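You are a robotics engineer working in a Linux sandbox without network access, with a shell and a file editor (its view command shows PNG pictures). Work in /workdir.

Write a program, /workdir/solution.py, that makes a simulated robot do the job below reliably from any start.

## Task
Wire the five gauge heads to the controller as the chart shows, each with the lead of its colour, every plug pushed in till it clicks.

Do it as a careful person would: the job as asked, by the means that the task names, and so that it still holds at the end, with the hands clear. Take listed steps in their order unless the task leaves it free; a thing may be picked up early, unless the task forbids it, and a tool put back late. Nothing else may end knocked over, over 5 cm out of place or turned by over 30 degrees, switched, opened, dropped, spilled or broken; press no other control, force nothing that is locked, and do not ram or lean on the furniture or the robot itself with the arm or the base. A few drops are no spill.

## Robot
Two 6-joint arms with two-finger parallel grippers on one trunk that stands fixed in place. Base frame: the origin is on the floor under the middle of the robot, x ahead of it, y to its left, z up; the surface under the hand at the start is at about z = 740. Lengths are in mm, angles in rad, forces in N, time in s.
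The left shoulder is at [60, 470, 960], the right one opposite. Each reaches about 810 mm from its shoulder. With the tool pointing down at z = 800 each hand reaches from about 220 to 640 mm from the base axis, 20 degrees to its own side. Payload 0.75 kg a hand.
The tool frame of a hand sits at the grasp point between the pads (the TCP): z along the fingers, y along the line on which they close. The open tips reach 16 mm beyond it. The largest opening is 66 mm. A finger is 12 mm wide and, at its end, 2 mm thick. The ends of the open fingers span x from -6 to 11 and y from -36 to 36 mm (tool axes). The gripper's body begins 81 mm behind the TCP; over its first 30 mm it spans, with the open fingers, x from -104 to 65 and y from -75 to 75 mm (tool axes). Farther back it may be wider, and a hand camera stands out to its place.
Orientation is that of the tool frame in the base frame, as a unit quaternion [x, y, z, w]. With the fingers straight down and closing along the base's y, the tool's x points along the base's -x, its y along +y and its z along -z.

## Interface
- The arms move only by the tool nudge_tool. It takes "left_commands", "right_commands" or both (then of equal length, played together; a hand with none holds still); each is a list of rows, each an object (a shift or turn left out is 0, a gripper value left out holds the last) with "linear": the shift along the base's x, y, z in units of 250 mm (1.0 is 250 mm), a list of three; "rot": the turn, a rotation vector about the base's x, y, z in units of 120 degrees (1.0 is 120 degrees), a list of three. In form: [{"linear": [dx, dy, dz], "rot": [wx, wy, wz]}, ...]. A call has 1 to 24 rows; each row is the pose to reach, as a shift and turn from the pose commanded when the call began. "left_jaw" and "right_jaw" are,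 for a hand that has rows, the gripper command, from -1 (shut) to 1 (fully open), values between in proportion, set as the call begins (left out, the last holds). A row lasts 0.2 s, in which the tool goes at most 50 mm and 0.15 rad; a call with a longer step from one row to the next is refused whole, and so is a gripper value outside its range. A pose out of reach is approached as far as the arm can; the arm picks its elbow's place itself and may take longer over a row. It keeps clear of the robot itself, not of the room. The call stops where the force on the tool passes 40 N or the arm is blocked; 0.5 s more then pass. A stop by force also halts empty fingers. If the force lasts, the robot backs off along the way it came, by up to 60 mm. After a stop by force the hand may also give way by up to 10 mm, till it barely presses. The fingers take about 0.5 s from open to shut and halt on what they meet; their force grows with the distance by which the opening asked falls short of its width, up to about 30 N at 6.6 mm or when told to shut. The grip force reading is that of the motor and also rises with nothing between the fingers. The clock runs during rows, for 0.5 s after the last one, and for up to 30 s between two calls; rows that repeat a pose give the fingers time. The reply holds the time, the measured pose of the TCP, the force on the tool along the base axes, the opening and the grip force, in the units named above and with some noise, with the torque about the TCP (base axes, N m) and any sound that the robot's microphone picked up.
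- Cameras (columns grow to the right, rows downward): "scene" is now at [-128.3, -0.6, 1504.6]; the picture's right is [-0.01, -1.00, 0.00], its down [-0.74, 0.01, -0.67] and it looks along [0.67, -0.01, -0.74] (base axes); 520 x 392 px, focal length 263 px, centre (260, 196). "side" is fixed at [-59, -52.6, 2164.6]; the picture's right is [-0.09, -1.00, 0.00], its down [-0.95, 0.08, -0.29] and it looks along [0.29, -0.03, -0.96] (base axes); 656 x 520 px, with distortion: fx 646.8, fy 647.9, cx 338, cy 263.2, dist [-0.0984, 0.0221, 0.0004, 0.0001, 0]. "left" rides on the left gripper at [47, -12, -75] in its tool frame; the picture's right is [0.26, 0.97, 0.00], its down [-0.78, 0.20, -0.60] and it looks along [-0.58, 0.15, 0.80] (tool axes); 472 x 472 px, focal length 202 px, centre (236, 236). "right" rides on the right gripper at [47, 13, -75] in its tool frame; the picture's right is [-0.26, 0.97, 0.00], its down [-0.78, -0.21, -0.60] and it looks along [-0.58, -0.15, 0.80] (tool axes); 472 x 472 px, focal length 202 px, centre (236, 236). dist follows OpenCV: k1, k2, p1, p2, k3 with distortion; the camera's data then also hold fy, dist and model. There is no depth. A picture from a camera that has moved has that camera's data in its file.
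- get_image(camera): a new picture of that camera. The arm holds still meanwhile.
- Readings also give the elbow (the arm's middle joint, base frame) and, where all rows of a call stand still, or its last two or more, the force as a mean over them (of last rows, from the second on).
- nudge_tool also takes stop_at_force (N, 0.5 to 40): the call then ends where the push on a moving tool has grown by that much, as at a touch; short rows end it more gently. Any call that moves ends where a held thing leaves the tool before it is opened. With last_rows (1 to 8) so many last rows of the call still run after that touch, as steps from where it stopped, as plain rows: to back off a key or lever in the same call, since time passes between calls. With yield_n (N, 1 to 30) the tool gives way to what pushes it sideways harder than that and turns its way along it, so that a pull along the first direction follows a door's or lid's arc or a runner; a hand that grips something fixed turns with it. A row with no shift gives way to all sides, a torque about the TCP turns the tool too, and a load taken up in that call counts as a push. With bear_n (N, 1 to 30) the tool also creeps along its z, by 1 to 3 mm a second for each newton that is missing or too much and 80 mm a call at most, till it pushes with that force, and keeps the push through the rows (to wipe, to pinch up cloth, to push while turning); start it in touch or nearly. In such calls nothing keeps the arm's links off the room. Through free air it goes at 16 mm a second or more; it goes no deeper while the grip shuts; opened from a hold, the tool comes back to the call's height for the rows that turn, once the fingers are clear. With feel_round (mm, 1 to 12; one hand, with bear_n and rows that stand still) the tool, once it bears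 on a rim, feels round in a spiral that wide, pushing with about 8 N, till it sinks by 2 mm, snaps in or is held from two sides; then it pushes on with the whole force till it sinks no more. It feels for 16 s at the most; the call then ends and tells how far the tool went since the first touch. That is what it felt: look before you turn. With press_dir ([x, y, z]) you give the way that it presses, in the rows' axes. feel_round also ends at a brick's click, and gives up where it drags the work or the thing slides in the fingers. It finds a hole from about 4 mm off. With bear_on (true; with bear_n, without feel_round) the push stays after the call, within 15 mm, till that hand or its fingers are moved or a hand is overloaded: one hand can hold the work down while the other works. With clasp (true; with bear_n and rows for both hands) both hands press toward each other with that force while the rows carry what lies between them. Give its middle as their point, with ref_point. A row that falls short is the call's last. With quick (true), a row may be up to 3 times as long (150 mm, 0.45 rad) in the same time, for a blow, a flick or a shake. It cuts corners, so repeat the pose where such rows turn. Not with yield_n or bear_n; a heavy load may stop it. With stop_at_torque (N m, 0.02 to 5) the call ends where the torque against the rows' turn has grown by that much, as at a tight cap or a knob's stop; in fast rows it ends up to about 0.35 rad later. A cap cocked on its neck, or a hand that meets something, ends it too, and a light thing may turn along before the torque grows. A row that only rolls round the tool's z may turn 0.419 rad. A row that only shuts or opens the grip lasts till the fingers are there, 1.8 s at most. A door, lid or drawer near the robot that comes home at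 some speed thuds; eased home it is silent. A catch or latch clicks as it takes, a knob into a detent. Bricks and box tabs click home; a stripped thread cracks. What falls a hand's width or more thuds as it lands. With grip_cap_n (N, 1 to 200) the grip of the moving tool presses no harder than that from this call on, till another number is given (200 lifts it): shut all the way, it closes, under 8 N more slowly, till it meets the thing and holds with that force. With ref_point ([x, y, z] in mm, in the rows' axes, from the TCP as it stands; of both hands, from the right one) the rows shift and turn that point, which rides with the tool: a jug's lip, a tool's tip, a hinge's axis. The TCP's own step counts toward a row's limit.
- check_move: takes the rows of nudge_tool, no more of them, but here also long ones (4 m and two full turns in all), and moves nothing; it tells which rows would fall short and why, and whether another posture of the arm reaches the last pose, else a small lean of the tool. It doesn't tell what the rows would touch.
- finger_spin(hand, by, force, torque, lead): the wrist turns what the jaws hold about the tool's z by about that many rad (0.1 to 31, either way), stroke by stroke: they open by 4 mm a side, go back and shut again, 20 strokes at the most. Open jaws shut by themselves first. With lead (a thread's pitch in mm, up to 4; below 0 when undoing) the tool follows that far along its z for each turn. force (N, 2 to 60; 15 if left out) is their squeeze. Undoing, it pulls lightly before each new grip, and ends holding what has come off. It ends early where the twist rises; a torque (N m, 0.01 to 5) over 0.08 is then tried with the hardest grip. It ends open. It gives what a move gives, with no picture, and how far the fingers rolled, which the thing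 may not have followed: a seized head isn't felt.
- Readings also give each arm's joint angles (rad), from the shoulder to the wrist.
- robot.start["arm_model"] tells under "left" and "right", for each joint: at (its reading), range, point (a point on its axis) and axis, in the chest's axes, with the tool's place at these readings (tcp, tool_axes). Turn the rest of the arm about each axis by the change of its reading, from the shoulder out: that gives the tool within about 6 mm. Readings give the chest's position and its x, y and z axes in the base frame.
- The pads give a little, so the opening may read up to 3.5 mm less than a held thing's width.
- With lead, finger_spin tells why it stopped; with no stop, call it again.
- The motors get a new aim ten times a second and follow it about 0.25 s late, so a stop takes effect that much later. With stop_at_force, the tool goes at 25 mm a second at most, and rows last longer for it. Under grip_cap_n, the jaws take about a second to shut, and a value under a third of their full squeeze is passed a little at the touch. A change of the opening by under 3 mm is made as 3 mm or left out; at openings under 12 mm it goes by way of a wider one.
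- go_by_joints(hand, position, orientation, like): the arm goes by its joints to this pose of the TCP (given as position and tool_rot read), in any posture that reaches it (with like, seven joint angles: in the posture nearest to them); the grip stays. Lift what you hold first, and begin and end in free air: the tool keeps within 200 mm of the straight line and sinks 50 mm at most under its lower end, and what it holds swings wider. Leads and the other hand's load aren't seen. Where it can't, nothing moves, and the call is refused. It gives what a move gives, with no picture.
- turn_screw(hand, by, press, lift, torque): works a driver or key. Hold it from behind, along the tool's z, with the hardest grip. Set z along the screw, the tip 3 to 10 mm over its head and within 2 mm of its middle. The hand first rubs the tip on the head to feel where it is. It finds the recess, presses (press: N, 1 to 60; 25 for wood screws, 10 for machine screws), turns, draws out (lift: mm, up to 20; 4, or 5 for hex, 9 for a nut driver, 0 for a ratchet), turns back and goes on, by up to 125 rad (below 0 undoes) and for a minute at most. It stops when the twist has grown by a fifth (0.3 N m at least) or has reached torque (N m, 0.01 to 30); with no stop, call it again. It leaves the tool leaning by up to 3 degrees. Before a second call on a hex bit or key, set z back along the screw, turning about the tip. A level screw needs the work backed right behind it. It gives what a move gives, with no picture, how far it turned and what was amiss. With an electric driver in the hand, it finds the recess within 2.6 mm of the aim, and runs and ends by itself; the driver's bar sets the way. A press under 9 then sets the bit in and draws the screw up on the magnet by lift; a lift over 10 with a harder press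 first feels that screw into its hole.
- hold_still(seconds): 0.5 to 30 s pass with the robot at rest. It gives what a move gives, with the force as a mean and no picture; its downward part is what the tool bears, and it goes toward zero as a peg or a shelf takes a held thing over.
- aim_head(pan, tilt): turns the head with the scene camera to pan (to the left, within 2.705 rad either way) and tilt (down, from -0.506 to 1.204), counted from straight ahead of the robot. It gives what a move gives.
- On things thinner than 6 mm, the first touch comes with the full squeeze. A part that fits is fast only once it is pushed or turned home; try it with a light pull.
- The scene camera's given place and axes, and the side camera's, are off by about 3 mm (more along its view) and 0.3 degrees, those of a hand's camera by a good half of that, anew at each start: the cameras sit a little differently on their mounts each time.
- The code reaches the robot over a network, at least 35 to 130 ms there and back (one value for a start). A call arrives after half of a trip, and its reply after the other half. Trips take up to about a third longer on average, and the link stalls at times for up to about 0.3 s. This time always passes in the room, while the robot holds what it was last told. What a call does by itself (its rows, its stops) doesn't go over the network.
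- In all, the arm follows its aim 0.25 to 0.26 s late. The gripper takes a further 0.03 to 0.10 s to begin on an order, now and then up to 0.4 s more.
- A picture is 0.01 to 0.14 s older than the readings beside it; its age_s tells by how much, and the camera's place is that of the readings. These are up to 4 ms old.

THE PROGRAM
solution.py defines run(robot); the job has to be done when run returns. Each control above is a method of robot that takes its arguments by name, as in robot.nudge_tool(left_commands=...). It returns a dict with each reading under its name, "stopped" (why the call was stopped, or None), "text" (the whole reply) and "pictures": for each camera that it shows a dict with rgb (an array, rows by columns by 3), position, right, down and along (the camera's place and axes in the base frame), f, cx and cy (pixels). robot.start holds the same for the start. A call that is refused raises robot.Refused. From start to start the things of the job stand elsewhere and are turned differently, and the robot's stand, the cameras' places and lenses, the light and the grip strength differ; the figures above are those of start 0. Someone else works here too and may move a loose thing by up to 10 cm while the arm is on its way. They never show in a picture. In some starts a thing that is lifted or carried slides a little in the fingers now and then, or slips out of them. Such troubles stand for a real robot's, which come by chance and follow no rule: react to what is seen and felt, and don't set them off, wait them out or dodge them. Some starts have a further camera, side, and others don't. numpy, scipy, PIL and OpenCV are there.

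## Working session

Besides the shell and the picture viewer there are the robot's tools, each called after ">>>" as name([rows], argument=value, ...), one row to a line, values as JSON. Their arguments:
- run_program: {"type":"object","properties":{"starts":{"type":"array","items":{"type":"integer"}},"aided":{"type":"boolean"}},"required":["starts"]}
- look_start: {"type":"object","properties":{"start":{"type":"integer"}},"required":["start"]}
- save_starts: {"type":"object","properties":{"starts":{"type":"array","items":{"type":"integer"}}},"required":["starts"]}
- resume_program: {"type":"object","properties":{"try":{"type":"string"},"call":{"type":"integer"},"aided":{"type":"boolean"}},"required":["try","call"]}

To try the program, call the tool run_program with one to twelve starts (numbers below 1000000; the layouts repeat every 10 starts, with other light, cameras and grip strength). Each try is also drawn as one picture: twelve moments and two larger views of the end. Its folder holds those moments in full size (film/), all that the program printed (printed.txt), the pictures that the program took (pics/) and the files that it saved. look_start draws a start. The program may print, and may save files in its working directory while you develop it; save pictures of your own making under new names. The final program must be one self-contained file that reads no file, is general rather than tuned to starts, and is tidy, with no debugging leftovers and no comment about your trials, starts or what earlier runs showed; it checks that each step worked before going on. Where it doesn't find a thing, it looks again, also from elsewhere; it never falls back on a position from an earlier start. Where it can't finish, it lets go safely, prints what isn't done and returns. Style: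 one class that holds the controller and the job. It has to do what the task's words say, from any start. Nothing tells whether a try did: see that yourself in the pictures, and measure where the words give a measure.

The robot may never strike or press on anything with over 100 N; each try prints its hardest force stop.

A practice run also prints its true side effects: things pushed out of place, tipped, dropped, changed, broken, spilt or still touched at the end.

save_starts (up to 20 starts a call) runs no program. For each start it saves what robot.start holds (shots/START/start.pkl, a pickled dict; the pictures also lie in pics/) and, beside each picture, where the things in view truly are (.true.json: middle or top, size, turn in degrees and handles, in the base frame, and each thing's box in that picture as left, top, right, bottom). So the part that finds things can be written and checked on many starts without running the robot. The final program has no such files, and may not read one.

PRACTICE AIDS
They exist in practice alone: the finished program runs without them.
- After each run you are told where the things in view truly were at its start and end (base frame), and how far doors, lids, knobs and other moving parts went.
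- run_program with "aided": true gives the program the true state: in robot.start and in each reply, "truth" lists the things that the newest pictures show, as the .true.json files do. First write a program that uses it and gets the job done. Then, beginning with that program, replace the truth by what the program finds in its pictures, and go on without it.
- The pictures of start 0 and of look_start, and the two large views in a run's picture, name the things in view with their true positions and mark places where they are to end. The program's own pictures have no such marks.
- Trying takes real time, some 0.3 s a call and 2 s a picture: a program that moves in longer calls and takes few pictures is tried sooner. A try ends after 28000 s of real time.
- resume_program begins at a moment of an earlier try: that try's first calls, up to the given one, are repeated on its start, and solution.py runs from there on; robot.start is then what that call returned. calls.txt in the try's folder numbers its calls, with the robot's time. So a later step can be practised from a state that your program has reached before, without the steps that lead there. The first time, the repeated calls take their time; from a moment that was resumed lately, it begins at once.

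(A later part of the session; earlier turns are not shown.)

>>> run_program(starts=[130,131,132,133,134,135,136,137,138,139], aided=true)

```text
start 130: the program ran to its end; ended at 928 s after 772 calls; force stops 3, the hardest at 40 N; side effects: none; picture: runs/024_start130/film.png
truly, at the start (base frame, mm): red gauge lead middle [399.0, -229.0, 743.0]; red gauge plug middle [351.0, 44.0, 747.0], turned 10.0 degrees; red gauge plug middle [448.0, -501.0, 747.0], turned -170.0 degrees; blue gauge lead middle [239.0, -144.0, 743.0]; blue gauge plug middle [224.0, 132.0, 747.0], turned 3.0 degrees; blue gauge plug middle [254.0, -421.0, 747.0], turned -177.0 degrees; yellow gauge lead middle [427.0, -234.0, 746.0]; yellow gauge plug middle [235.0, -250.0, 750.0], turned 134.0 degrees; yellow gauge plug middle [527.0, -442.0, 747.0], turned -173.0 degrees; green gauge lead middle [456.0, -19.0, 743.0]; green gauge plug middle [452.0, 256.0, 747.0], turned 5.0 degrees; green gauge plug middle [456.0, -295.0, 747.0], turned -176.0 degrees; white gauge lead middle [288.0, 23.0, 743.0]; white gauge plug middle [287.0, 299.0, 747.0], turned 0.0 degrees; white gauge plug middle [288.0, -254.0, 747.0], turned -180.0 degrees
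truly, at the end (base frame, mm): red gauge lead middle [382.0, 40.0, 761.0]; red gauge plug middle [503.0, 200.0, 795.0], turned -90.0 degrees; red gauge plug middle [502.0, -68.0, 795.0], turned -90.0 degrees; blue gauge lead middle [372.0, -10.0, 768.0]; blue gauge plug middle [502.0, 130.0, 795.0], turned -89.0 degrees; blue gauge plug middle [502.0, -152.0, 795.0], turned -90.0 degrees; yellow gauge lead middle [403.0, -38.0, 772.0]; yellow gauge plug middle [503.0, 60.0, 795.0], turned -90.0 degrees; yellow gauge plug middle [502.0, -27.0, 796.0], turned -89.0 degrees; green gauge lead middle [400.0, -158.0, 770.0]; green gauge plug middle [502.0, -193.0, 795.0], turned -92.0 degrees; green gauge plug middle [502.0, -280.0, 795.0], turned -91.0 degrees; white gauge lead middle [367.0, -228.0, 768.0]; white gauge plug middle [502.0, -110.0, 795.0], turned -91.0 degrees; white gauge plug middle [502.0, -351.0, 796.0], turned -88.0 degrees; box file middle [756.0, 520.0, 920.0], turned -90.0 degrees
All ten plugs are home.

start 131: the program ran to its end; ended at 1018 s after 797 calls; force stops 11, the hardest at 40 N; side effects: none; picture: runs/024_start131/film.png
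truly, at the start (base frame, mm): red gauge lead middle [399.0, -153.0, 743.0]; red gauge plug middle [350.0, 118.0, 747.0], turned 13.0 degrees; red gauge plug middle [435.0, -427.0, 747.0], turned -171.0 degrees; blue gauge lead middle [299.0, -175.0, 743.0]; blue gauge plug middle [307.0, 98.0, 747.0], turned -15.0 degrees; blue gauge plug middle [332.0, -449.0, 747.0], turned -172.0 degrees; yellow gauge lead middle [490.0, -142.0, 743.0]; yellow gauge plug middle [445.0, 131.0, 747.0], turned 9.0 degrees; yellow gauge plug middle [535.0, -415.0, 747.0], turned -171.0 degrees; green gauge lead middle [391.0, -7.0, 743.0]; green gauge plug middle [411.0, 262.0, 747.0], turned 10.0 degrees; green gauge plug middle [357.0, -280.0, 747.0], turned 179.0 degrees; white gauge lead middle [264.0, 63.0, 743.0]; white gauge plug middle [216.0, 334.0, 747.0], turned 10.0 degrees; white gauge plug middle [310.0, -207.0, 747.0], turned -177.0 degrees
truly, at the end (base frame, mm): red gauge lead middle [373.0, 105.0, 763.0]; red gauge plug middle [503.0, 250.0, 795.0], turned -90.0 degrees; red gauge plug middle [503.0, -18.0, 795.0], turned -90.0 degrees; blue gauge lead middle [372.0, 40.0, 769.0]; blue gauge plug middle [502.0, 180.0, 795.0], turned -90.0 degrees; blue gauge plug middle [502.0, -102.0, 795.0], turned -90.0 degrees; yellow gauge lead middle [364.0, 93.0, 765.0]; yellow gauge plug middle [503.0, 110.0, 795.0], turned -90.0 degrees; yellow gauge plug middle [502.0, 24.0, 795.0], turned -90.0 degrees; green gauge lead middle [396.0, -117.0, 770.0]; green gauge plug middle [503.0, -144.0, 795.0], turned -90.0 degrees; green gauge plug middle [502.0, -230.0, 795.0], turned -91.0 degrees; white gauge lead middle [367.0, -182.0, 766.0]; white gauge plug middle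 [503.0, -60.0, 795.0], turned -90.0 degrees; white gauge plug middle [503.0, -300.0, 795.0], turned -90.0 degrees; box file middle [756.0, 570.0, 920.0], turned -90.0 degrees
All ten plugs are home.

start 132: the program ran to its end; ended at 982 s after 821 calls; force stops 10, the hardest at 40 N; side effects: none; picture: runs/024_start132/film.png
truly, at the start (base frame, mm): red gauge lead middle [342.0, -136.0, 744.0]; red gauge plug middle [343.0, 139.0, 747.0], turned 1.0 degrees; red gauge plug middle [351.0, -411.0, 747.0], turned -178.0 degrees; blue gauge lead middle [225.0, -98.0, 743.0]; blue gauge plug middle [205.0, 178.0, 747.0], turned 4.0 degrees; blue gauge plug middle [245.0, -374.0, 747.0], turned -176.0 degrees; yellow gauge lead middle [452.0, -117.0, 743.0]; yellow gauge plug middle [429.0, 158.0, 747.0], turned 5.0 degrees; yellow gauge plug middle [475.0, -393.0, 747.0], turned -175.0 degrees; green gauge lead middle [358.0, -18.0, 744.0]; green gauge plug middle [352.0, 257.0, 747.0], turned 4.0 degrees; green gauge plug middle [370.0, -293.0, 747.0], turned -175.0 degrees; white gauge lead middle [290.0, -135.0, 743.0]; white gauge plug middle [289.0, 141.0, 747.0], turned 0.0 degrees; white gauge plug middle [291.0, -412.0, 747.0], turned -180.0 degrees
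truly, at the end (base frame, mm): red gauge lead middle [373.0, 105.0, 764.0]; red gauge plug middle [502.0, 250.0, 795.0], turned -89.0 degrees; red gauge plug middle [502.0, -18.0, 795.0], turned -90.0 degrees; blue gauge lead middle [372.0, 40.0, 767.0]; blue gauge plug middle [502.0, 180.0, 795.0], turned -90.0 degrees; blue gauge plug middle [502.0, -102.0, 795.0], turned -90.0 degrees; yellow gauge lead middle [373.0, 111.0, 765.0]; yellow gauge plug middle [502.0, 110.0, 795.0], turned -90.0 degrees; yellow gauge plug middle [502.0, 24.0, 795.0], turned -90.0 degrees; green gauge lead middle [398.0, -115.0, 767.0]; green gauge plug middle [502.0, -144.0, 795.0], turned -91.0 degrees; green gauge plug middle [502.0, -230.0, 795.0], turned -90.0 degrees; white gauge lead middle [367.0, -177.0, 764.0]; white gauge plug middle [502.0, -60.0, 795.0], turned -91.0 degrees; white gauge plug middle [502.0, -300.0, 795.0], turned -90.0 degrees; box file middle [756.0, 570.0, 920.0], turned -90.0 degrees
All ten plugs are home.

start 133: the program ran to its end; ended at 853 s after 692 calls; force stops 2, the hardest at 40 N; side effects: none; picture: runs/024_start133/film.png
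truly, at the start (base frame, mm): red gauge lead middle [464.0, -275.0, 743.0]; red gauge plug middle [492.0, 0.0, 747.0], turned -6.0 degrees; red gauge plug middle [436.0, -550.0, 747.0], turned 174.0 degrees; blue gauge lead middle [261.0, -186.0, 743.0]; blue gauge plug middle [245.0, 90.0, 747.0], turned 3.0 degrees; blue gauge plug middle [276.0, -462.0, 747.0], turned -177.0 degrees; yellow gauge lead middle [436.0, -164.0, 743.0]; yellow gauge plug middle [456.0, 112.0, 747.0], turned -4.0 degrees; yellow gauge plug middle [416.0, -439.0, 747.0], turned 176.0 degrees; green gauge lead middle [359.0, -87.0, 743.0]; green gauge plug middle [326.0, 188.0, 747.0], turned 7.0 degrees; green gauge plug middle [393.0, -361.0, 747.0], turned -173.0 degrees; white gauge lead middle [339.0, -48.0, 744.0]; white gauge plug middle [405.0, 217.0, 747.0], turned -5.0 degrees; white gauge plug middle [290.0, -317.0, 747.0], turned 176.0 degrees
truly, at the end (base frame, mm): red gauge lead middle [376.0, -4.0, 763.0]; red gauge plug middle [502.0, 150.0, 795.0], turned -89.0 degrees; red gauge plug middle [502.0, -118.0, 795.0], turned -90.0 degrees; blue gauge lead middle [372.0, -57.0, 768.0]; blue gauge plug middle [502.0, 80.0, 795.0], turned -89.0 degrees; blue gauge plug middle [502.0, -202.0, 795.0], turned -90.0 degrees; yellow gauge lead middle [368.0, -57.0, 762.0]; yellow gauge plug middle [502.0, 10.0, 795.0], turned -90.0 degrees; yellow gauge plug middle [502.0, -76.0, 795.0], turned -90.0 degrees; green gauge lead middle [368.0, -261.0, 760.0]; green gauge plug middle [502.0, -244.0, 795.0], turned -90.0 degrees; green gauge plug middle [502.0, -330.0, 795.0], turned -90.0 degrees; white gauge lead middle [367.0, -283.0, 766.0]; white gauge plug middle [502.0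, -160.0, 795.0], turned -90.0 degrees; white gauge plug middle [502.0, -400.0, 795.0], turned -90.0 degrees; box file middle [756.0, 470.0, 920.0], turned -90.0 degrees
All ten plugs are home.

start 134: the program ran to its end; ended at 828 s after 698 calls; force stops 0; side effects: none; picture: runs/024_start134/film.png
truly, at the start (base frame, mm): red gauge lead middle [338.0, 20.0, 743.0]; red gauge plug middle [345.0, 297.0, 747.0], turned -1.0 degrees; red gauge plug middle [331.0, -256.0, 747.0], turned 179.0 degrees; blue gauge lead middle [233.0, -123.0, 743.0]; blue gauge plug middle [282.0, 145.0, 747.0], turned -11.0 degrees; blue gauge plug middle [231.0, -395.0, 747.0], turned -177.0 degrees; yellow gauge lead middle [393.0, -131.0, 743.0]; yellow gauge plug middle [395.0, 144.0, 747.0], turned 5.0 degrees; yellow gauge plug middle [367.0, -406.0, 747.0], turned 174.0 degrees; green gauge lead middle [442.0, 31.0, 743.0]; green gauge plug middle [408.0, 305.0, 747.0], turned 6.0 degrees; green gauge plug middle [474.0, -244.0, 747.0], turned -173.0 degrees; white gauge lead middle [247.0, 32.0, 743.0]; white gauge plug middle [245.0, 305.0, 747.0], turned -1.0 degrees; white gauge plug middle [265.0, -239.0, 747.0], turned 176.0 degrees
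truly, at the end (base frame, mm): red gauge lead middle [370.0, 114.0, 767.0]; red gauge plug middle [502.0, 250.0, 795.0], turned -89.0 degrees; red gauge plug middle [502.0, -18.0, 795.0], turned -90.0 degrees; blue gauge lead middle [372.0, 40.0, 767.0]; blue gauge plug middle [503.0, 180.0, 795.0], turned -90.0 degrees; blue gauge plug middle [502.0, -102.0, 795.0], turned -90.0 degrees; yellow gauge lead middle [371.0, 108.0, 765.0]; yellow gauge plug middle [503.0, 110.0, 795.0], turned -90.0 degrees; yellow gauge plug middle [502.0, 24.0, 795.0], turned -90.0 degrees; green gauge lead middle [363.0, -211.0, 765.0]; green gauge plug middle [502.0, -144.0, 795.0], turned -90.0 degrees; green gauge plug middle [502.0, -230.0, 795.0], turned -90.0 degrees; white gauge lead middle [367.0, -174.0, 768.0]; white gauge plug middle [502.0, -60.0, 795.0], turned -90.0 degrees; white gauge plug middle [502.0, -300.0, 795.0], turned -90.0 degrees; box file middle [756.0, 570.0, 920.0], turned -90.0 degrees
All ten plugs are home.

start 135: the program ran to its end; ended at 831 s after 716 calls; force stops 0; side effects: none; picture: runs/024_start135/film.png
truly, at the start (base frame, mm): red gauge lead middle [365.0, -101.0, 743.0]; red gauge plug middle [357.0, 175.0, 747.0], turned 2.0 degrees; red gauge plug middle [374.0, -378.0, 747.0], turned -179.0 degrees; blue gauge lead middle [268.0, -88.0, 743.0]; blue gauge plug middle [263.0, 187.0, 747.0], turned 3.0 degrees; blue gauge plug middle [290.0, -362.0, 747.0], turned -175.0 degrees; yellow gauge lead middle [478.0, 45.0, 743.0]; yellow gauge plug middle [467.0, 321.0, 747.0], turned 2.0 degrees; yellow gauge plug middle [490.0, -231.0, 747.0], turned -178.0 degrees; green gauge lead middle [401.0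, 23.0, 743.0]; green gauge plug middle [414.0, 298.0, 747.0], turned -3.0 degrees; green gauge plug middle [396.0, -253.0, 747.0], turned 178.0 degrees; white gauge lead middle [326.0, -4.0, 743.0]; white gauge plug middle [346.0, 270.0, 747.0], turned -12.0 degrees; white gauge plug middle [266.0, -267.0, 747.0], turned 152.0 degrees; wiring chart middle [753.0, 73.0, 873.0], turned -82.0 degrees
truly, at the end (base frame, mm): red gauge lead middle [374.0, 101.0, 764.0]; red gauge plug middle [502.0, 250.0, 795.0], turned -90.0 degrees; red gauge plug middle [502.0, -18.0, 795.0], turned -90.0 degrees; blue gauge lead middle [372.0, 40.0, 768.0]; blue gauge plug middle [502.0, 180.0, 795.0], turned -90.0 degrees; blue gauge plug middle [503.0, -102.0, 795.0], turned -90.0 degrees; yellow gauge lead middle [384.0, 6.0, 770.0]; yellow gauge plug middle [503.0, 110.0, 795.0], turned -90.0 degrees; yellow gauge plug middle [503.0, 24.0, 795.0], turned -90.0 degrees; green gauge lead middle [362.0, -201.0, 765.0]; green gauge plug middle [502.0, -144.0, 795.0], turned -90.0 degrees; green gauge plug middle [502.0, -230.0, 795.0], turned -90.0 degrees; white gauge lead middle [368.0, -178.0, 764.0]; white gauge plug middle [503.0, -60.0, 795.0], turned -90.0 degrees; white gauge plug middle [502.0, -300.0, 795.0], turned -90.0 degrees; box file middle [756.0, 570.0, 920.0], turned -90.0 degrees
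All ten plugs are home.

start 136: the program ran to its end; ended at 933 s after 723 calls; force stops 1, the hardest at 40 N; side effects: none; picture: runs/024_start136/film.png
truly, at the start (base frame, mm): red gauge lead middle [343.0, 113.0, 743.0]; red gauge plug middle [337.0, 389.0, 747.0], turned 1.0 degrees; red gauge plug middle [350.0, -164.0, 747.0], turned -179.0 degrees; blue gauge lead middle [236.0, -52.0, 743.0]; blue gauge plug middle [222.0, 223.0, 747.0], turned 0.0 degrees; blue gauge plug middle [253.0, -328.0, 747.0], turned -176.0 degrees; yellow gauge lead middle [464.0, -98.0, 743.0]; yellow gauge plug middle [437.0, 177.0, 747.0], turned 6.0 degrees; yellow gauge plug middle [486.0, -374.0, 747.0], turned -175.0 degrees; green gauge lead middle [449.0, -32.0, 743.0]; green gauge plug middle [496.0, 235.0, 747.0], turned 3.0 degrees; green gauge plug middle [407.0, -302.0, 747.0], turned 175.0 degrees; white gauge lead middle [213.0, 5.0, 743.0]; white gauge plug middle [264.0, 272.0, 747.0], turned -8.0 degrees; white gauge plug middle [214.0, -266.0, 747.0], turned -170.0 degrees
truly, at the end (base frame, mm): red gauge lead middle [372.0, 163.0, 764.0]; red gauge plug middle [502.0, 300.0, 795.0], turned -89.0 degrees; red gauge plug middle [502.0, 32.0, 795.0], turned -90.0 degrees; blue gauge lead middle [372.0, 92.0, 771.0]; blue gauge plug middle [502.0, 230.0, 795.0], turned -90.0 degrees; blue gauge plug middle [502.0, -52.0, 795.0], turned -90.0 degrees; yellow gauge lead middle [361.0, 130.0, 765.0]; yellow gauge plug middle [502.0, 160.0, 795.0], turned -90.0 degrees; yellow gauge plug middle [502.0, 74.0, 795.0], turned -89.0 degrees; green gauge lead middle [401.0, -59.0, 773.0]; green gauge plug middle [502.0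, -93.0, 795.0], turned -93.0 degrees; green gauge plug middle [502.0, -180.0, 795.0], turned -90.0 degrees; white gauge lead middle [367.0, -131.0, 766.0]; white gauge plug middle [502.0, -10.0, 795.0], turned -90.0 degrees; white gauge plug middle [503.0, -250.0, 795.0], turned -90.0 degrees; box file middle [756.0, 620.0, 920.0], turned -90.0 degrees
All ten plugs are home.

start 137: the program ran to its end; ended at 742 s after 638 calls; force stops 0; side effects: none; picture: runs/024_start137/film.png
truly, at the start (base frame, mm): red gauge lead middle [342.0, -139.0, 743.0]; red gauge plug middle [308.0, 135.0, 748.0], turned 14.0 degrees; red gauge plug middle [359.0, -416.0, 747.0], turned -176.0 degrees; blue gauge lead middle [297.0, 31.0, 744.0]; blue gauge plug middle [361.0, 298.0, 747.0], turned -10.0 degrees; blue gauge plug middle [253.0, -240.0, 747.0], turned -178.0 degrees; yellow gauge lead middle [469.0, -127.0, 743.0]; yellow gauge plug middle [392.0, 139.0, 747.0], turned 18.0 degrees; yellow gauge plug middle [530.0, -396.0, 747.0], turned -169.0 degrees; green gauge lead middle [425.0, -13.0, 743.0]; green gauge plug middle [441.0, 261.0, 747.0], turned 1.0 degrees; green gauge plug middle [405.0, -289.0, 747.0], turned 176.0 degrees; white gauge lead middle [279.0, -16.0, 743.0]; white gauge plug middle [271.0, 254.0, 747.0], turned -8.0 degrees; white gauge plug middle [320.0, -283.0, 747.0], turned 178.0 degrees
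truly, at the end (base frame, mm): red gauge lead middle [376.0, 47.0, 763.0]; red gauge plug middle [502.0, 200.0, 795.0], turned -90.0 degrees; red gauge plug middle [502.0, -68.0, 795.0], turned -90.0 degrees; blue gauge lead middle [372.0, -7.0, 768.0]; blue gauge plug middle [502.0, 130.0, 795.0], turned -90.0 degrees; blue gauge plug middle [503.0, -152.0, 795.0], turned -90.0 degrees; yellow gauge lead middle [375.0, 47.0, 761.0]; yellow gauge plug middle [502.0, 60.0, 795.0], turned -90.0 degrees; yellow gauge plug middle [502.0, -26.0, 795.0], turned -90.0 degrees; green gauge lead middle [392.0, -174.0, 766.0]; green gauge plug middle [502.0, -194.0, 795.0], turned -90.0 degrees; green gauge plug middle [502.0, -280.0, 795.0], turned -90.0 degrees; white gauge lead middle [380.0, -198.0, 769.0]; white gauge plug middle [502.0, -110.0, 795.0], turned -90.0 degrees; white gauge plug middle [503.0, -350.0, 795.0], turned -90.0 degrees; box file middle [756.0, 520.0, 920.0], turned -90.0 degrees
All ten plugs are home.

start 138: the program ran to its end; ended at 1468 s after 1221 calls; force stops 5, the hardest at 40 N; side effects: none; picture: runs/024_start138/film.png
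truly, at the start (base frame, mm): red gauge lead middle [415.0, -61.0, 748.0]; red gauge plug middle [470.0, 206.0, 747.0], turned -1.0 degrees; red gauge plug middle [336.0, -326.0, 749.0], turned 166.0 degrees; blue gauge lead middle [264.0, -78.0, 744.0]; blue gauge plug middle [306.0, 194.0, 747.0], turned -6.0 degrees; blue gauge plug middle [254.0, -351.0, 747.0], turned -175.0 degrees; yellow gauge lead middle [424.0, 50.0, 743.0]; yellow gauge plug middle [420.0, 325.0, 747.0], turned 0.0 degrees; yellow gauge plug middle [426.0, -224.0, 747.0], turned 174.0 degrees; green gauge lead middle [356.0, 55.0, 743.0]; green gauge plug middle [354.0, 332.0, 747.0], turned 0.0 degrees; green gauge plug middle [356.0, -222.0, 747.0], turned 179.0 degrees; white gauge lead middle [270.0, -54.0, 743.0]; white gauge plug middle [267.0, 218.0, 747.0], turned -5.0 degrees; white gauge plug middle [291.0, -325.0, 747.0], turned 175.0 degrees; wiring chart middle [744.0, 26.0, 873.0], turned -86.0 degrees
truly, at the end (base frame, mm): red gauge lead middle [402.0, 76.0, 769.0]; red gauge plug middle [502.0, 250.0, 795.0], turned -89.0 degrees; red gauge plug middle [502.0, -18.0, 795.0], turned 90.0 degrees; blue gauge lead middle [395.0, 56.0, 773.0]; blue gauge plug middle [502.0, 180.0, 795.0], turned -89.0 degrees; blue gauge plug middle [502.0, -102.0, 795.0], turned -89.0 degrees; yellow gauge lead middle [365.0, 92.0, 765.0]; yellow gauge plug middle [503.0, 110.0, 795.0], turned -90.0 degrees; yellow gauge plug middle [502.0, 24.0, 795.0], turned -90.0 degrees; green gauge lead middle [389.0, -124.0, 765.0]; green gauge plug middle [502.0, -144.0, 795.0], turned -90.0 degrees; green gauge plug middle [502.0, -230.0, 795.0], turned -90.0 degrees; white gauge lead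 middle [368.0, -175.0, 764.0]; white gauge plug middle [502.0, -60.0, 795.0], turned -90.0 degrees; white gauge plug middle [502.0, -300.0, 795.0], turned -90.0 degrees; box file middle [756.0, 570.0, 920.0], turned -90.0 degrees
All ten plugs are home.

start 139: the program ran to its end; ended at 1066 s after 803 calls; force stops 1, the hardest at 40 N; side effects: none; picture: runs/024_start139/film.png
truly, at the start (base frame, mm): red gauge lead middle [341.0, 160.0, 743.0]; red gauge plug middle [345.0, 437.0, 747.0], turned -3.0 degrees; red gauge plug middle [338.0, -116.0, 747.0], turned 179.0 degrees; blue gauge lead middle [216.0, 44.0, 743.0]; blue gauge plug middle [207.0, 321.0, 747.0], turned 2.0 degrees; blue gauge plug middle [225.0, -232.0, 747.0], turned -178.0 degrees; yellow gauge lead middle [469.0, 102.0, 743.0]; yellow gauge plug middle [451.0, 378.0, 747.0], turned 4.0 degrees; yellow gauge plug middle [487.0, -173.0, 747.0], turned -176.0 degrees; green gauge lead middle [363.0, 74.0, 743.0]; green gauge plug middle [357.0, 350.0, 747.0], turned 1.0 degrees; green gauge plug middle [369.0, -202.0, 747.0], turned -179.0 degrees; white gauge lead middle [259.0, 145.0, 743.0]; white gauge plug middle [230.0, 420.0, 747.0], turned 6.0 degrees; white gauge plug middle [288.0, -130.0, 747.0], turned -174.0 degrees
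truly, at the end (base frame, mm): red gauge lead middle [374.0, 209.0, 762.0]; red gauge plug middle [503.0, 350.0, 795.0], turned -90.0 degrees; red gauge plug middle [502.0, 82.0, 795.0], turned -90.0 degrees; blue gauge lead middle [375.0, 152.0, 765.0]; blue gauge plug middle [503.0, 280.0, 795.0], turned -90.0 degrees; blue gauge plug middle [503.0, -2.0, 795.0], turned -90.0 degrees; yellow gauge lead middle [359.0, 162.0, 765.0]; yellow gauge plug middle [502.0, 210.0, 795.0], turned -90.0 degrees; yellow gauge plug middle [502.0, 124.0, 795.0], turned -90.0 degrees; green gauge lead middle [362.0, -107.0, 765.0]; green gauge plug middle [502.0, -44.0, 795.0], turned -90.0 degrees; green gauge plug middle [502.0, -130.0, 795.0], turned -90.0 degrees; white gauge lead middle [368.0, -69.0, 768.0]; white gauge plug middle [503.0, 40.0, 795.0], turned -90.0 degrees; white gauge plug middle [502.0, -200.0, 795.0], turned -90.0 degrees; clipboard middle [716.0, -500.0, 749.0], turned -95.0 degrees
All ten plugs are home.
```

```bash
cd /workdir
grep -e PLAN -e LAID -e "close False" -e STOP -e MISSED -e FAILED -e HEARD -e TETHER -e INSPECT -e CLICKED runs/024_start138/log.txt | cut -c1-230
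```

```text
[82 t105 r164] PLAN white E (293,-320,-95 r0) right move tilt 10 lean 0 along 4 high 0 flip 0 open 28 cost 0.0
[99 t129 r210] LAID white [ 280. -440.  747.] [-88.7   0.    0. ]
[107 t140 r227] PLAN white E (277,-445,-93 r0) right direct tilt 21 lean 0 along 4 high 0 flip 0 open 28 cost 0.0
[108 t140 r231] PLAN blue B (303,195,85 r0) left direct tilt 35 lean 0 along 4 high 0 flip 0 open 28 cost 0.0
[112 t150 r246] PLAN green D (356,-218,-95 r0) right move tilt 10 lean 0 along 4 high 3 flip 0 open 23 cost 6.1
[129 t179 r305] LAID green [ 340. -600.  747.] [-90.   0.   0.]
[137 t191 r325] PLAN green CH5 (373,-50,86 r0) right direct tilt 35 lean 0 along 4 high 0 flip 0 open 28 cost 0.0
[142 t199 r337] PLAN yellow C (418,323,90 r0) left move tilt 10 lean 0 along 4 high 0 flip 0 open 28 cost 0.0
[156 t219 r380] LAID yellow [420. 520. 747.] [90.  0.  0.]
[165 t232 r399] PLAN yellow CH1 (429,-25,-91 r0) left direct tilt 35 lean 7 along 4 high 3 flip 0 open 23 cost 6.3
[169 t236 r406] PLAN red A (469,210,83 r0) left direct tilt 28 lean -14 along 4 high 0 flip 0 open 25 cost 3.9
[170 t236 r410] PLAN red A (469,210,83 r0) left direct tilt 28 lean -14 along 4 high 0 flip 0 open 25 cost 3.9
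[208 t277 r498] CLICKED [0.  0.5] -5.4 -4.3(-0.6,0.2) | -1.0(0.0,0.4) -0.0(-0.3,-0.2) 0.5(-0.4,-0.2) 1.3(-0.4,-0.2) 1.8 4.1 5.3 5.7 6.6 6.9 9.0 11.0! 11.2 11.1
[218 t289 r517] PLAN red CH2 (354,-235,-99 r0) right direct tilt 35 lean 0 along 4 high 3 flip 0 open 23 cost 5.4
[256 t330 r617] CLICKED [0.  0.5] -7.8 -5.9 | -2.2(-0.5,0.5) -0.9(-0.0,0.2) -0.6(-0.1,0.1) 0.5(-0.3,0.1) 0.6(-0.4,0.1) 2.5 4.1 4.7 5.7 5.8 6.1 10.1! 10.2 9.9
[267 t342 r637] PLAN yellow CH1 (429,-26,-91 r0) left direct tilt 35 lean 7 along 4 high 0 flip 0 open 25 cost 2.0
[288 t378 r727] PLAN yellow CH1 (436,-19,-87 r0) left direct tilt 35 lean 7 along 4 high 3 flip 0 open 25 cost 3.8
[311 t411 r810] PLAN yellow CH1 (417,-17,-90 r0) left direct tilt 35 lean 0 along -3 high 3 flip 0 open 23 cost 5.9
[351 t453 r940] CLICKED [0.  0.5] -8.0 -6.5 | -2.0(-0.5,1.2) -0.4(-0.3,0.4) 0.1(-0.3,0.4) 1.3(0.0,0.3) 2.3 4.3 4.6 5.2 6.0 7.0 9.7! 11.0 10.7
[357 t462 r953] PLAN yellow C (420,499,83 r0) left direct tilt 35 lean 0 along 4 high 0 flip 0 open 28 cost 0.0
[396 t501 r1058] CLICKED [0.  0.5] -5.9 -5.0 | -2.1(1.0,0.1) -0.6(0.1,0.2) 0.3(-0.5,0.1) 0.4(-0.4,0.1) 1.4(-0.3,0.3) 2.1 4.8 5.7 5.8 6.4 6.9 10.7! 10.9 10.8
[407 t517 r1082] PLAN green CH5 (387,-5,86 r0) right direct tilt 35 lean 0 along 4 high 0 flip 0 open 28 cost 0.0
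[418 t534 r1125] STOP stopped in row 11 (right hand): the force on the tool passed its limit at 40 N (the readin [array([373., 412., 979.]), array([401., -92., 848.])]
[419 t534 r1130] TRAVEL FAILED right [ 427.8 -140.8  838.1] [-177.8   31.3 -179.1] [ 0.9   0.47  1.78 -0.74  0.67  1.4 ]
[425 t544 r1185] LAID green [320.   0. 747.] [90.  0.  0.]
[433 t556 r1213] PLAN green CH5 (323,-7,89 r0) right direct tilt 35 lean 0 along 4 high 3 flip 0 open 23 cost 4.7
[446 t581 r1285] HEARD pop
[472 t602 r1348] CLICKED [0.  0.5] -7.9 -5.6 | -2.0(0.3,0.5) -1.1(0.3,0.3) -0.8(0.2,0.3) 0.8(0.2,0.3) 3.1 4.2 4.6 5.5 5.6 6.2 9.9! 10.2 9.9
[478 t612 r1363] PLAN green D (352,-564,-85 r0) right direct tilt 28 lean 0 along 4 high 0 flip 0 open 28 cost 0.0
[515 t650 r1462] CLICKED [0.  0.5] -8.4 -5.5 | -1.7(-0.4,0.2) -0.3(0.2,-0.0) 0.8(0.4,-0.1) 1.0(0.4,-0.1) 3.2 4.3 4.8 5.7 5.8 6.3 9.9! 10.5 10.4
[527 t666 r1484] PLAN blue B (302,196,83 r0) left direct tilt 35 lean 0 along 4 high 0 flip 0 open 28 cost 0.0
[569 t710 r1602] CLICKED [0.  0.5] -8.2 -6.1 | -3.0(-0.4,0.2) -1.4(-0.3,-0.4) 0.3(-0.4,-0.1) 1.1(-0.7,-0.0) 3.0 4.6 4.9 6.1 6.3 6.7 9.4 11.5! 11.5 11.3
[576 t720 r1617] PLAN blue CH4 (248,-249,-92 r0) right direct tilt 35 lean -14 along 4 high 0 flip 0 open 25 cost 3.9
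[616 t762 r1708] CLICKED [0.  0.5] -8.4 -5.8 | -1.9(0.4,0.2) -0.8(0.3,0.3) -0.5(0.2,0.2) 0.7(0.1,0.2) 2.5 3.8 4.2 5.0 5.3 5.7 9.0! 10.1 10.0
[626 t776 r1729] PLAN white E (278,-446,-94 r0) right direct tilt 21 lean 0 along 4 high 0 flip 0 open 28 cost 0.0
[663 t817 r1820] CLICKED [0.  0.5] -5.0(-1.0,0.4) -3.2(0.1,0.5) | -0.7(0.5,0.2) -0.2(0.3,0.2) 1.0(0.1,0.5) 1.6 3.8 4.5 5.3 6.1 9.9! 10.3 10.3
[670 t826 r1835] PLAN white CH3 (261,111,91 r0) right direct tilt 35 lean 7 along 4 high 3 flip 0 open 23 cost 6.7
[706 t868 r1923] CLICKED [0.  0.5] -8.3 -6.2 | -1.9(-0.3,0.6) -0.7(0.3,0.8) -0.0(0.1,0.5) 0.7(0.5,0.5) 3.6 4.8 4.9 5.2 8.5! 9.9 9.8
[713 t875 r1933] INSPECT white E 0.4 q0.94 [(array([ 499.4, -300. ,  795. ]), -1.0, 90, [788.0, 802.0])]
[716 t877 r1936] INSPECT green D 0.2 q0.82 [(array([ 499.4, -230. ,  795. ]), 0.0, 90, [788.0, 802.0])]
[719 t880 r1940] INSPECT green CH5 0.2 q1.00 [(array([ 499.4, -144. ,  795. ]), 0.0, 90, [788.0, 802.0])]
[722 t882 r1942] INSPECT blue CH4 0.2 q1.00 [(array([ 500.4, -102. ,  795. ]), 0.0, 90, [788.0, 802.0])]
[725 t884 r1945] INSPECT white CH3 -0.0 q1.00 [(array([500.4, -60. , 795. ]), 0.0, 90, [788.0, 802.0])]
[731 t888 r1951] INSPECT red CH2 5.5 q0.83 [(array([493.4, -22.5, 796. ]), 11.0, 88, [788.0, 804.0])]
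[737 t896 r1966] HEARD pop
[745 t904 r1978] TRAVEL FAILED right [485.9  -0.6 868.8] [-165.   12. -180.] None
[745 t904 r1978] INSPECT red CH2 None None [(array([480.1, -34.7, 748. ]), 42.0, 86, [739.0, 757.0])]
[749 t911 r1986] INSPECT yellow CH1 0.1 q1.00 [(array([499.4,  24. , 795. ]), 0.0, 90, [788.0, 802.0])]
[752 t913 r1989] INSPECT yellow C 0.5 q0.91 [(array([500.4, 110. , 795. ]), 0.0, 90, [788.0, 802.0])]
[755 t916 r1992] INSPECT blue B 0.2 q0.94 [(array([500.4, 180. , 795. ]), 0.0, 90, [788.0, 802.0])]
[764 t922 r2000] INSPECT red A None None [(array([434.8, 171.5, 747. ]), 34.0, 90, [740.0, 754.0])]
[770 t928 r2010] PLAN red A (434,174,34 r0) left move tilt 10 lean 0 along 4 high 0 flip 0 open 28 cost 0.0
[775 t938 r2025] PLAN red CH2 (479,-31,43 r0) right move tilt 28 lean -28 along -9 high 0 flip 0 open 25 cost 16.0
[795 t972 r2076] PLAN red A (434,174,35 r0) left move tilt 10 lean 0 along 4 high 0 flip 0 open 28 cost 0.0
[806 t987 r2105] TETHER red [np.float64(-100.0), np.float64(182.0)]
[810 t993 r2142] HEARD pop
[813 t996 r2160] LAID red [420. 280. 747.] [35.2  0.   0. ]
[823 t1009 r2187] PLAN red A (420,260,67 r0) left move tilt 10 lean 0 along 10 high 0 flip 0 open 28 cost 2.2
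[832 t1025 r2209] HEARD thud
[847 t1047 r2249] PLAN red CH2 (489,-33,29 r0) right move tilt 21 lean -28 along -36 high 0 flip 0 open 19 cost 17.8
[867 t1075 r2303] PLAN red A (411,254,74 r0) left move tilt 10 lean 0 along -9 high 3 flip 0 open 28 cost 4.4
[877 t1090 r2328] TETHER red [np.float64(-100.0), np.float64(182.0)]
[881 t1095 r2349] LAID red [360. 240. 747.] [90.  0.  0.]
[896 t1117 r2380] PLAN red A (360,242,89 r0) left direct tilt 28 lean 0 along 4 high 0 flip 0 open 28 cost 0.2
[935 t1158 r2548] STOP stopped (left hand): the force on the tool passed its limit at 40 N (the readings are from [array([493., 251., 807.]), array([ 373., -413.,  980.])]
[938 t1161 r2562] STOP stopped (left hand): the force on the tool passed its limit at 40 N (the readings are from [array([494., 251., 806.]), array([ 373., -413.,  980.])]
[941 t1164 r2570] STOP stopped (left hand): the force on the tool passed its limit at 40 N (the readings are from [array([495., 252., 806.]), array([ 373., -413.,  980.])]
[942 t1164 r2573] MISSED [0.  0.5] -5.0 -3.7(-0.0,0.9) | 0.1(-0.2,0.2) 1.1(-0.3,-0.1) 1.9 2.8 4.4 5.4 5.6 6.4 7.2 7.5 7.9 8.5S 8.8 9.2 9.0S 9.0 9.4 9.7S 9.5
[968 t1186 r2682] CLICKED [0.  0.5] -7.6 -6.1 | -1.7(-0.5,0.2) -0.2(-0.6,-0.1) 0.5(-0.6,-0.3) 1.8 3.6 4.5 5.0 5.7 6.4 8.6 10.6! 10.8 10.6
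[979 t1203 r2714] PLAN red CH2 (488,-36,31 r0) right move tilt 21 lean -28 along -36 high 0 flip 0 open 19 cost 17.8
[996 t1228 r2788] PLAN red CH2 (490,-35,33 r0) right move tilt 28 lean -28 along -36 high 0 flip 0 open 19 cost 24.3
[1012 t1250 r2843] PLAN red CH2 (490,-35,31 r0) right move tilt 35 lean -28 along -22 high 0 flip 0 open 19 cost 26.6
[1017 t1258 r2854] PLAN red CH2 (487,-35,32 r-76) right move tilt 35 lean -28 along -22 high 0 flip 0 open 19 cost 24.2
[1030 t1277 r2924] LAID red [ 320. -180.  747.] [-75.   0.   0.]
[1035 t1284 r2939] PLAN red CH2 (329,-167,-88 r0) right direct tilt 35 lean 0 along -3 high 0 flip 0 open 28 cost 1.9
[1073 t1326 r3054] STOP stopped (right hand): the force on the tool passed its limit at 40 N (the readings are fro [array([374., 411., 981.]), array([481., -15., 806.])]
[1077 t1330 r3061] CLICKED [0.  0.5] -7.8 -5.4 | -1.5(0.5,0.9) -0.2(0.1,0.0) 0.5(-0.3,-0.0) 1.8 2.3 4.7 5.5 5.7 6.5 6.9S 7.1 10.0! 11.3 11.1
[1084 t1338 r3073] INSPECT white E 0.5 q0.99 [(array([ 499.4, -300. ,  795. ]), 0.0, 90, [788.0, 802.0])]
[1087 t1340 r3076] INSPECT green D 0.2 q0.82 [(array([ 499.4, -230. ,  795. ]), 0.0, 90, [788.0, 802.0])]
[1090 t1342 r3079] INSPECT green CH5 0.2 q1.00 [(array([ 499.4, -144. ,  795. ]), 0.0, 90, [788.0, 802.0])]
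[1093 t1344 r3083] INSPECT blue CH4 0.4 q1.00 [(array([ 499.4, -102. ,  795. ]), 1.0, 90, [788.0, 802.0])]
[1096 t1346 r3086] INSPECT white CH3 1.2 q1.00 [(array([499.4, -61.1, 794. ]), 3.0, 91, [787.0, 802.0])]
[1110 t1361 r3109] MISSED [0. 0.] | 10.1 10.1 10.2 10.4 10.7 11.0 11.2 10.9
[1115 t1367 r3118] INSPECT white CH3 0.3 q0.90 [(array([499.4, -60. , 795. ]), 0.0, 91, [787.0, 802.0])]
[1118 t1369 r3121] INSPECT red CH2 -0.0 q1.00 [(array([504.6, -18. , 795. ]), 180.0, 89, [788.0, 802.0])]
[1122 t1376 r3130] INSPECT yellow CH1 0.1 q1.00 [(array([499.4,  24. , 795. ]), 0.0, 90, [788.0, 802.0])]
[1125 t1378 r3134] INSPECT yellow C 0.4 q1.00 [(array([500.4, 110. , 795. ]), 0.0, 90, [788.0, 802.0])]
[1134 t1385 r3144] INSPECT blue B None None [(array([462. , 142.6, 747. ]), -38.0, 90, [740.0, 754.0])]
[1137 t1387 r3147] INSPECT red A 0.4 q0.94 [(array([499.4, 250. , 795. ]), 1.0, 90, [788.0, 802.0])]
[1144 t1394 r3158] PLAN blue B (462,145,-37 r0) left direct tilt 28 lean 0 along 4 high 0 flip 0 open 28 cost 0.8
[1183 t1431 r3255] CLICKED [0.  0.5] -6.1 -4.7(-0.4,0.4) | -0.6(-0.2,1.4) 0.7(-0.8,0.8) 1.4(-0.5,0.5) 2.2 5.2 6.4 6.6 6.7 8.0 10.9! 11.2 11.2
[1191 t1440 r3266] INSPECT white E 0.4 q1.00 [(array([ 499.4, -300. ,  795. ]), 0.0, 90, [788.0, 802.0])]
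[1194 t1442 r3269] INSPECT green D 0.2 q0.98 [(array([ 499.4, -230. ,  795. ]), 0.0, 90, [788.0, 802.0])]
[1197 t1445 r3273] INSPECT green CH5 0.3 q0.99 [(array([ 499.4, -144. ,  795. ]), 0.0, 90, [788.0, 802.0])]
[1200 t1447 r3276] INSPECT blue CH4 0.5 q0.98 [(array([ 499.4, -102. ,  795. ]), 1.0, 90, [788.0, 802.0])]
[1203 t1449 r3279] INSPECT white CH3 0.3 q1.00 [(array([499.4, -60. , 795. ]), 0.0, 91, [787.0, 802.0])]
[1206 t1451 r3282] INSPECT red CH2 -0.0 q1.00 [(array([504.6, -18. , 795. ]), 180.0, 90, [788.0, 802.0])]
[1210 t1459 r3290] INSPECT yellow CH1 0.2 q1.00 [(array([499.4,  24. , 795. ]), 0.0, 90, [788.0, 802.0])]
[1213 t1461 r3294] INSPECT yellow C 0.5 q0.94 [(array([500.4, 110. , 795. ]), 0.0, 90, [788.0, 802.0])]
[1216 t1463 r3297] INSPECT blue B 0.1 q0.94 [(array([499.4, 180. , 795. ]), 1.0, 89, [788.0, 803.0])]
[1219 t1466 r3300] INSPECT red A 0.3 q0.95 [(array([499.4, 250. , 795. ]), 1.0, 90, [788.0, 802.0])]
```

```bash
cd /workdir && for s in 130 131 132 133 134 135 136 137 139; do echo == $s; grep -e "close False" -e STOP -e MISSED -e FAILED -e HEARD -e TETHER -e REFUSED -e Traceback runs/024_start$s/log.txt | cut -c1-200; done
```

```text
== 130
[683 t838 r1690] TRAVEL FAILED right [489.9  -9.3 869.5] [-165.   12. -180.] None
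[729 t888 r1813] STOP stopped (right hand): the force on the tool passed its limit at 40 N (the readings are fro [array([373., 413., 980.]), array([486., -24., 816.])]
[731 t890 r1818] STOP stopped (right hand): the force on the tool passed its limit at 40 N (the readings are fro [array([373., 413., 980.]), array([486., -24., 817.])]
[734 t892 r1826] STOP stopped (right hand): the force on the tool passed its limit at 40 N (the readings are fro [array([373., 413., 980.]), array([491., -25., 816.])]
== 131
[31 t40 r62] TRAVEL FAILED right [ 456.3 -215.   830. ] [-150.   35.  180.] None
[227 t336 r578] STOP stopped (left hand): the force on the tool passed its limit at 40 N (the readings are from [array([490.,  23., 806.]), array([ 373., -411.,  979.])]
[230 t339 r583] STOP stopped (left hand): the force on the tool passed its limit at 40 N (the readings are from [array([490.,  23., 806.]), array([ 373., -411.,  978.])]
[233 t342 r588] STOP stopped (left hand): the force on the tool passed its limit at 40 N (the readings are from [array([490.,  23., 806.]), array([ 373., -411.,  978.])]
[234 t343 r590] MISSED [0.  0.5] -6.5 -5.2 | -2.4(0.3,0.5) -1.9(0.3,0.4) -1.2(0.6,0.5) 0.3(0.7,0.4) 2.6 3.6 3.9 3.9 4.3S 4.5 4.9 4.5S 4.8 5.0 4.7S 4.6
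[258 t365 r645] STOP stopped (left hand): the force on the tool passed its limit at 40 N (the readings are from [array([490.,  22., 806.]), array([ 373., -411.,  978.])]
[260 t367 r649] STOP stopped (left hand): the force on the tool passed its limit at 40 N (the readings are from [array([490.,  22., 806.]), array([ 373., -411.,  978.])]
[262 t369 r653] STOP stopped (left hand): the force on the tool passed its limit at 40 N (the readings are from [array([490.,  22., 806.]), array([ 373., -411.,  978.])]
[263 t370 r655] MISSED [0.  0.5] -7.8 -5.8 | -2.2(-0.1,0.3) -1.6(-0.1,0.3) -0.4(0.2,0.2) 0.3(0.3,0.1) 2.4 3.4 3.8 4.2 4.9 5.2 5.0S 5.3 5.0S 5.4 5.1S 5.0
[284 t390 r707] STOP stopped (left hand): the force on the tool passed its limit at 40 N (the readings are from [array([490.,  22., 806.]), array([ 372., -411.,  978.])]
[288 t394 r715] STOP stopped (left hand): the force on the tool passed its limit at 40 N (the readings are from [array([495.,  23., 806.]), array([ 372., -411.,  978.])]
[538 t705 r1397] STOP stopped in row 2 (left hand): the force on the tool passed its limit at 40 N (the readings [array([288.,  88., 773.]), array([ 377., -409.,  977.])]
[539 t706 r1398] GO FAILED left [287.7  89.8 762.5] [-82.8  35.  180. ]
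[612 t805 r1605] STOP stopped (left hand): the force on the tool passed its limit at 40 N (the readings are from [array([484., 178., 810.]), array([ 378., -409.,  971.])]
[616 t809 r1614] STOP stopped (left hand): the force on the tool passed its limit at 40 N (the readings are from [array([487., 178., 809.]), array([ 377., -409.,  971.])]
== 132
[343 t448 r870] STOP stopped in row 6 (left hand): the held thing left the tool; the commanded pose is now the  [array([297., -94., 837.]), array([ 396., -600.,  977.])]
[344 t449 r873] GO FAILED left [297.7 -92.2 840.2] [ 96.  21. 180.]
[615 t780 r1625] STOP stopped (left hand): the force on the tool passed its limit at 40 N (the readings are from [array([498., 180., 814.]), array([ 373., -412.,  977.])]
[619 t783 r1632] STOP stopped (left hand): the force on the tool passed its limit at 40 N (the readings are from [array([498., 180., 814.]), array([ 373., -412.,  976.])]
[623 t787 r1640] STOP stopped (left hand): the force on the tool passed its limit at 40 N (the readings are from [array([501., 181., 814.]), array([ 373., -412.,  976.])]
[624 t788 r1642] MISSED [0.  0.5] -4.5(1.2,0.7) -2.9(0.1,0.9) | -0.9(-1.0,0.4) 0.2(-0.8,0.3) 0.4(-0.7,0.2) 1.3(-0.6,0.5) 2.4 3.0 4.7 5.4 6.1 6.3 6.9 7.1S 7.2 7.3 7.4 7.4S 7.5 7.7 10.2 10.6S 10.6
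[651 t812 r1703] STOP stopped (left hand): the force on the tool passed its limit at 40 N (the readings are from [array([500., 181., 814.]), array([ 373., -411.,  976.])]
[655 t815 r1711] STOP stopped (left hand): the force on the tool passed its limit at 40 N (the readings are from [array([502., 181., 815.]), array([ 373., -411.,  976.])]
[658 t818 r1717] STOP stopped (left hand): the force on the tool passed its limit at 40 N (the readings are from [array([503., 181., 815.]), array([ 373., -411.,  976.])]
[659 t819 r1718] MISSED [0.  0.5] -8.3 -6.5 | -1.8(1.0,0.5) 0.5(-0.2,0.8) 1.4(-0.8,0.7) 1.7 2.5 4.5 5.5 5.8 6.2 6.6 7.3 7.6 7.8S 8.0 8.1 8.3 9.9S 10.1 10.4 10.7S 10.7
[685 t842 r1776] STOP stopped (left hand): the force on the tool passed its limit at 40 N (the readings are from [array([501., 180., 815.]), array([ 373., -412.,  976.])]
[688 t845 r1782] STOP stopped (left hand): the force on the tool passed its limit at 40 N (the readings are from [array([501., 180., 815.]), array([ 373., -412.,  976.])]
[691 t848 r1788] STOP stopped (left hand): the force on the tool passed its limit at 40 N (the readings are from [array([503., 181., 815.]), array([ 373., -412.,  976.])]
[692 t848 r1789] MISSED [0.  1.8] -6.7 -4.6(-0.0,1.9) | -0.7(0.0,1.7) 1.0(-0.7,1.4) 1.5 3.0 4.8 4.8 5.0 5.4 5.9 6.8 7.1 7.1S 7.2 7.3 7.2S 7.5 7.9 8.8S 8.7
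[795 t955 r1998] STOP stopped (right hand): the force on the tool passed its limit at 40 N (the readings are fro [array([373., 413., 981.]), array([494., -57., 807.])]
[798 t957 r2003] MISSED [0. 0.] | 9.6 9.6 9.5 9.6 9.7 9.6S 9.7 9.7 9.5
== 133
[233 t323 r541] STOP stopped (left hand): the force on the tool passed its limit at 40 N (the readings are from [array([494.,   7., 811.]), array([ 465., -403.,  933.])]
[235 t325 r545] STOP stopped (left hand): the force on the tool passed its limit at 40 N (the readings are from [array([495.,   7., 811.]), array([ 465., -403.,  934.])]
[241 t332 r556] GO FAILED left [482.2   9.3 935. ] [179.   18.2 179.4]
[241 t332 r556] GO FAILED left [482.2   9.3 935. ] [179.   18.2 179.4]
== 134
[188 t262 r448] MISSED [0.  0.5] -7.9 -5.8 | -2.4(2.9,-0.1) -2.4(3.5,-0.6) -2.3(3.5,-1.1) -2.4(3.6,-1.2) -2.5(3.7,-1.0)
[443 t544 r1087] MISSED [0.  0.5] -8.2 -6.3 | -2.8(1.5,-0.1) -1.9(1.5,0.2) -2.4(2.0,-0.4) -2.4(2.1,-0.6) -2.2(2.3,-0.7) -2.8(1.8,-1.1)
== 135
[617 t738 r1599] MISSED [0.  0.5] -7.8 -6.5 | -2.5(1.3,0.6) -2.6(2.2,-1.1) -2.5(2.4,-1.2) -2.5(2.4,-1.4) -2.7(2.1,-1.3)
[665 t783 r1695] MISSED [0. 0.] | 8.7 8.7 8.6 8.7 8.7 8.8 8.8 8.8
[681 t798 r1718] MISSED [0. 0.] | 9.8 9.8 9.8 10.0 9.9 10.0 10.2 10.0
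== 136
[587 t778 r1587] STOP stopped (right hand): the force on the tool passed its limit at 40 N (the readings are fro [array([371., 411., 979.]), array([488., -10., 814.])]
== 137
[31 t36 r57] TRAVEL FAILED right [ 453.3 -264.7  830. ] [-150.   35.  180.] None
== 139
[12 t15 r24] TRAVEL FAILED left [449.7 240.  830. ] [ 150.   35. -180.] None
[103 t152 r239] STOP stopped in row 5 (left hand): the held thing left the tool; the commanded pose is now the  [array([243., 321., 840.]), array([ 372., -410.,  976.])]
[104 t153 r240] GO FAILED left [238.7 324.  838.2] [-90.6   9.3 158.7]
[672 t909 r1902] STOP stopped (left hand): the force on the tool passed its limit at 40 N (the readings are from [array([486., 282., 808.]), array([ 373., -412.,  984.])]
[710 t959 r2004] MISSED [0.  0.5] -7.9 -6.1 | -3.7(-1.9,0.4) -3.8(-3.1,-0.9) -3.7(-3.1,-0.9) -3.6(-3.2,-0.9) -3.9(-3.3,-1.0)
```

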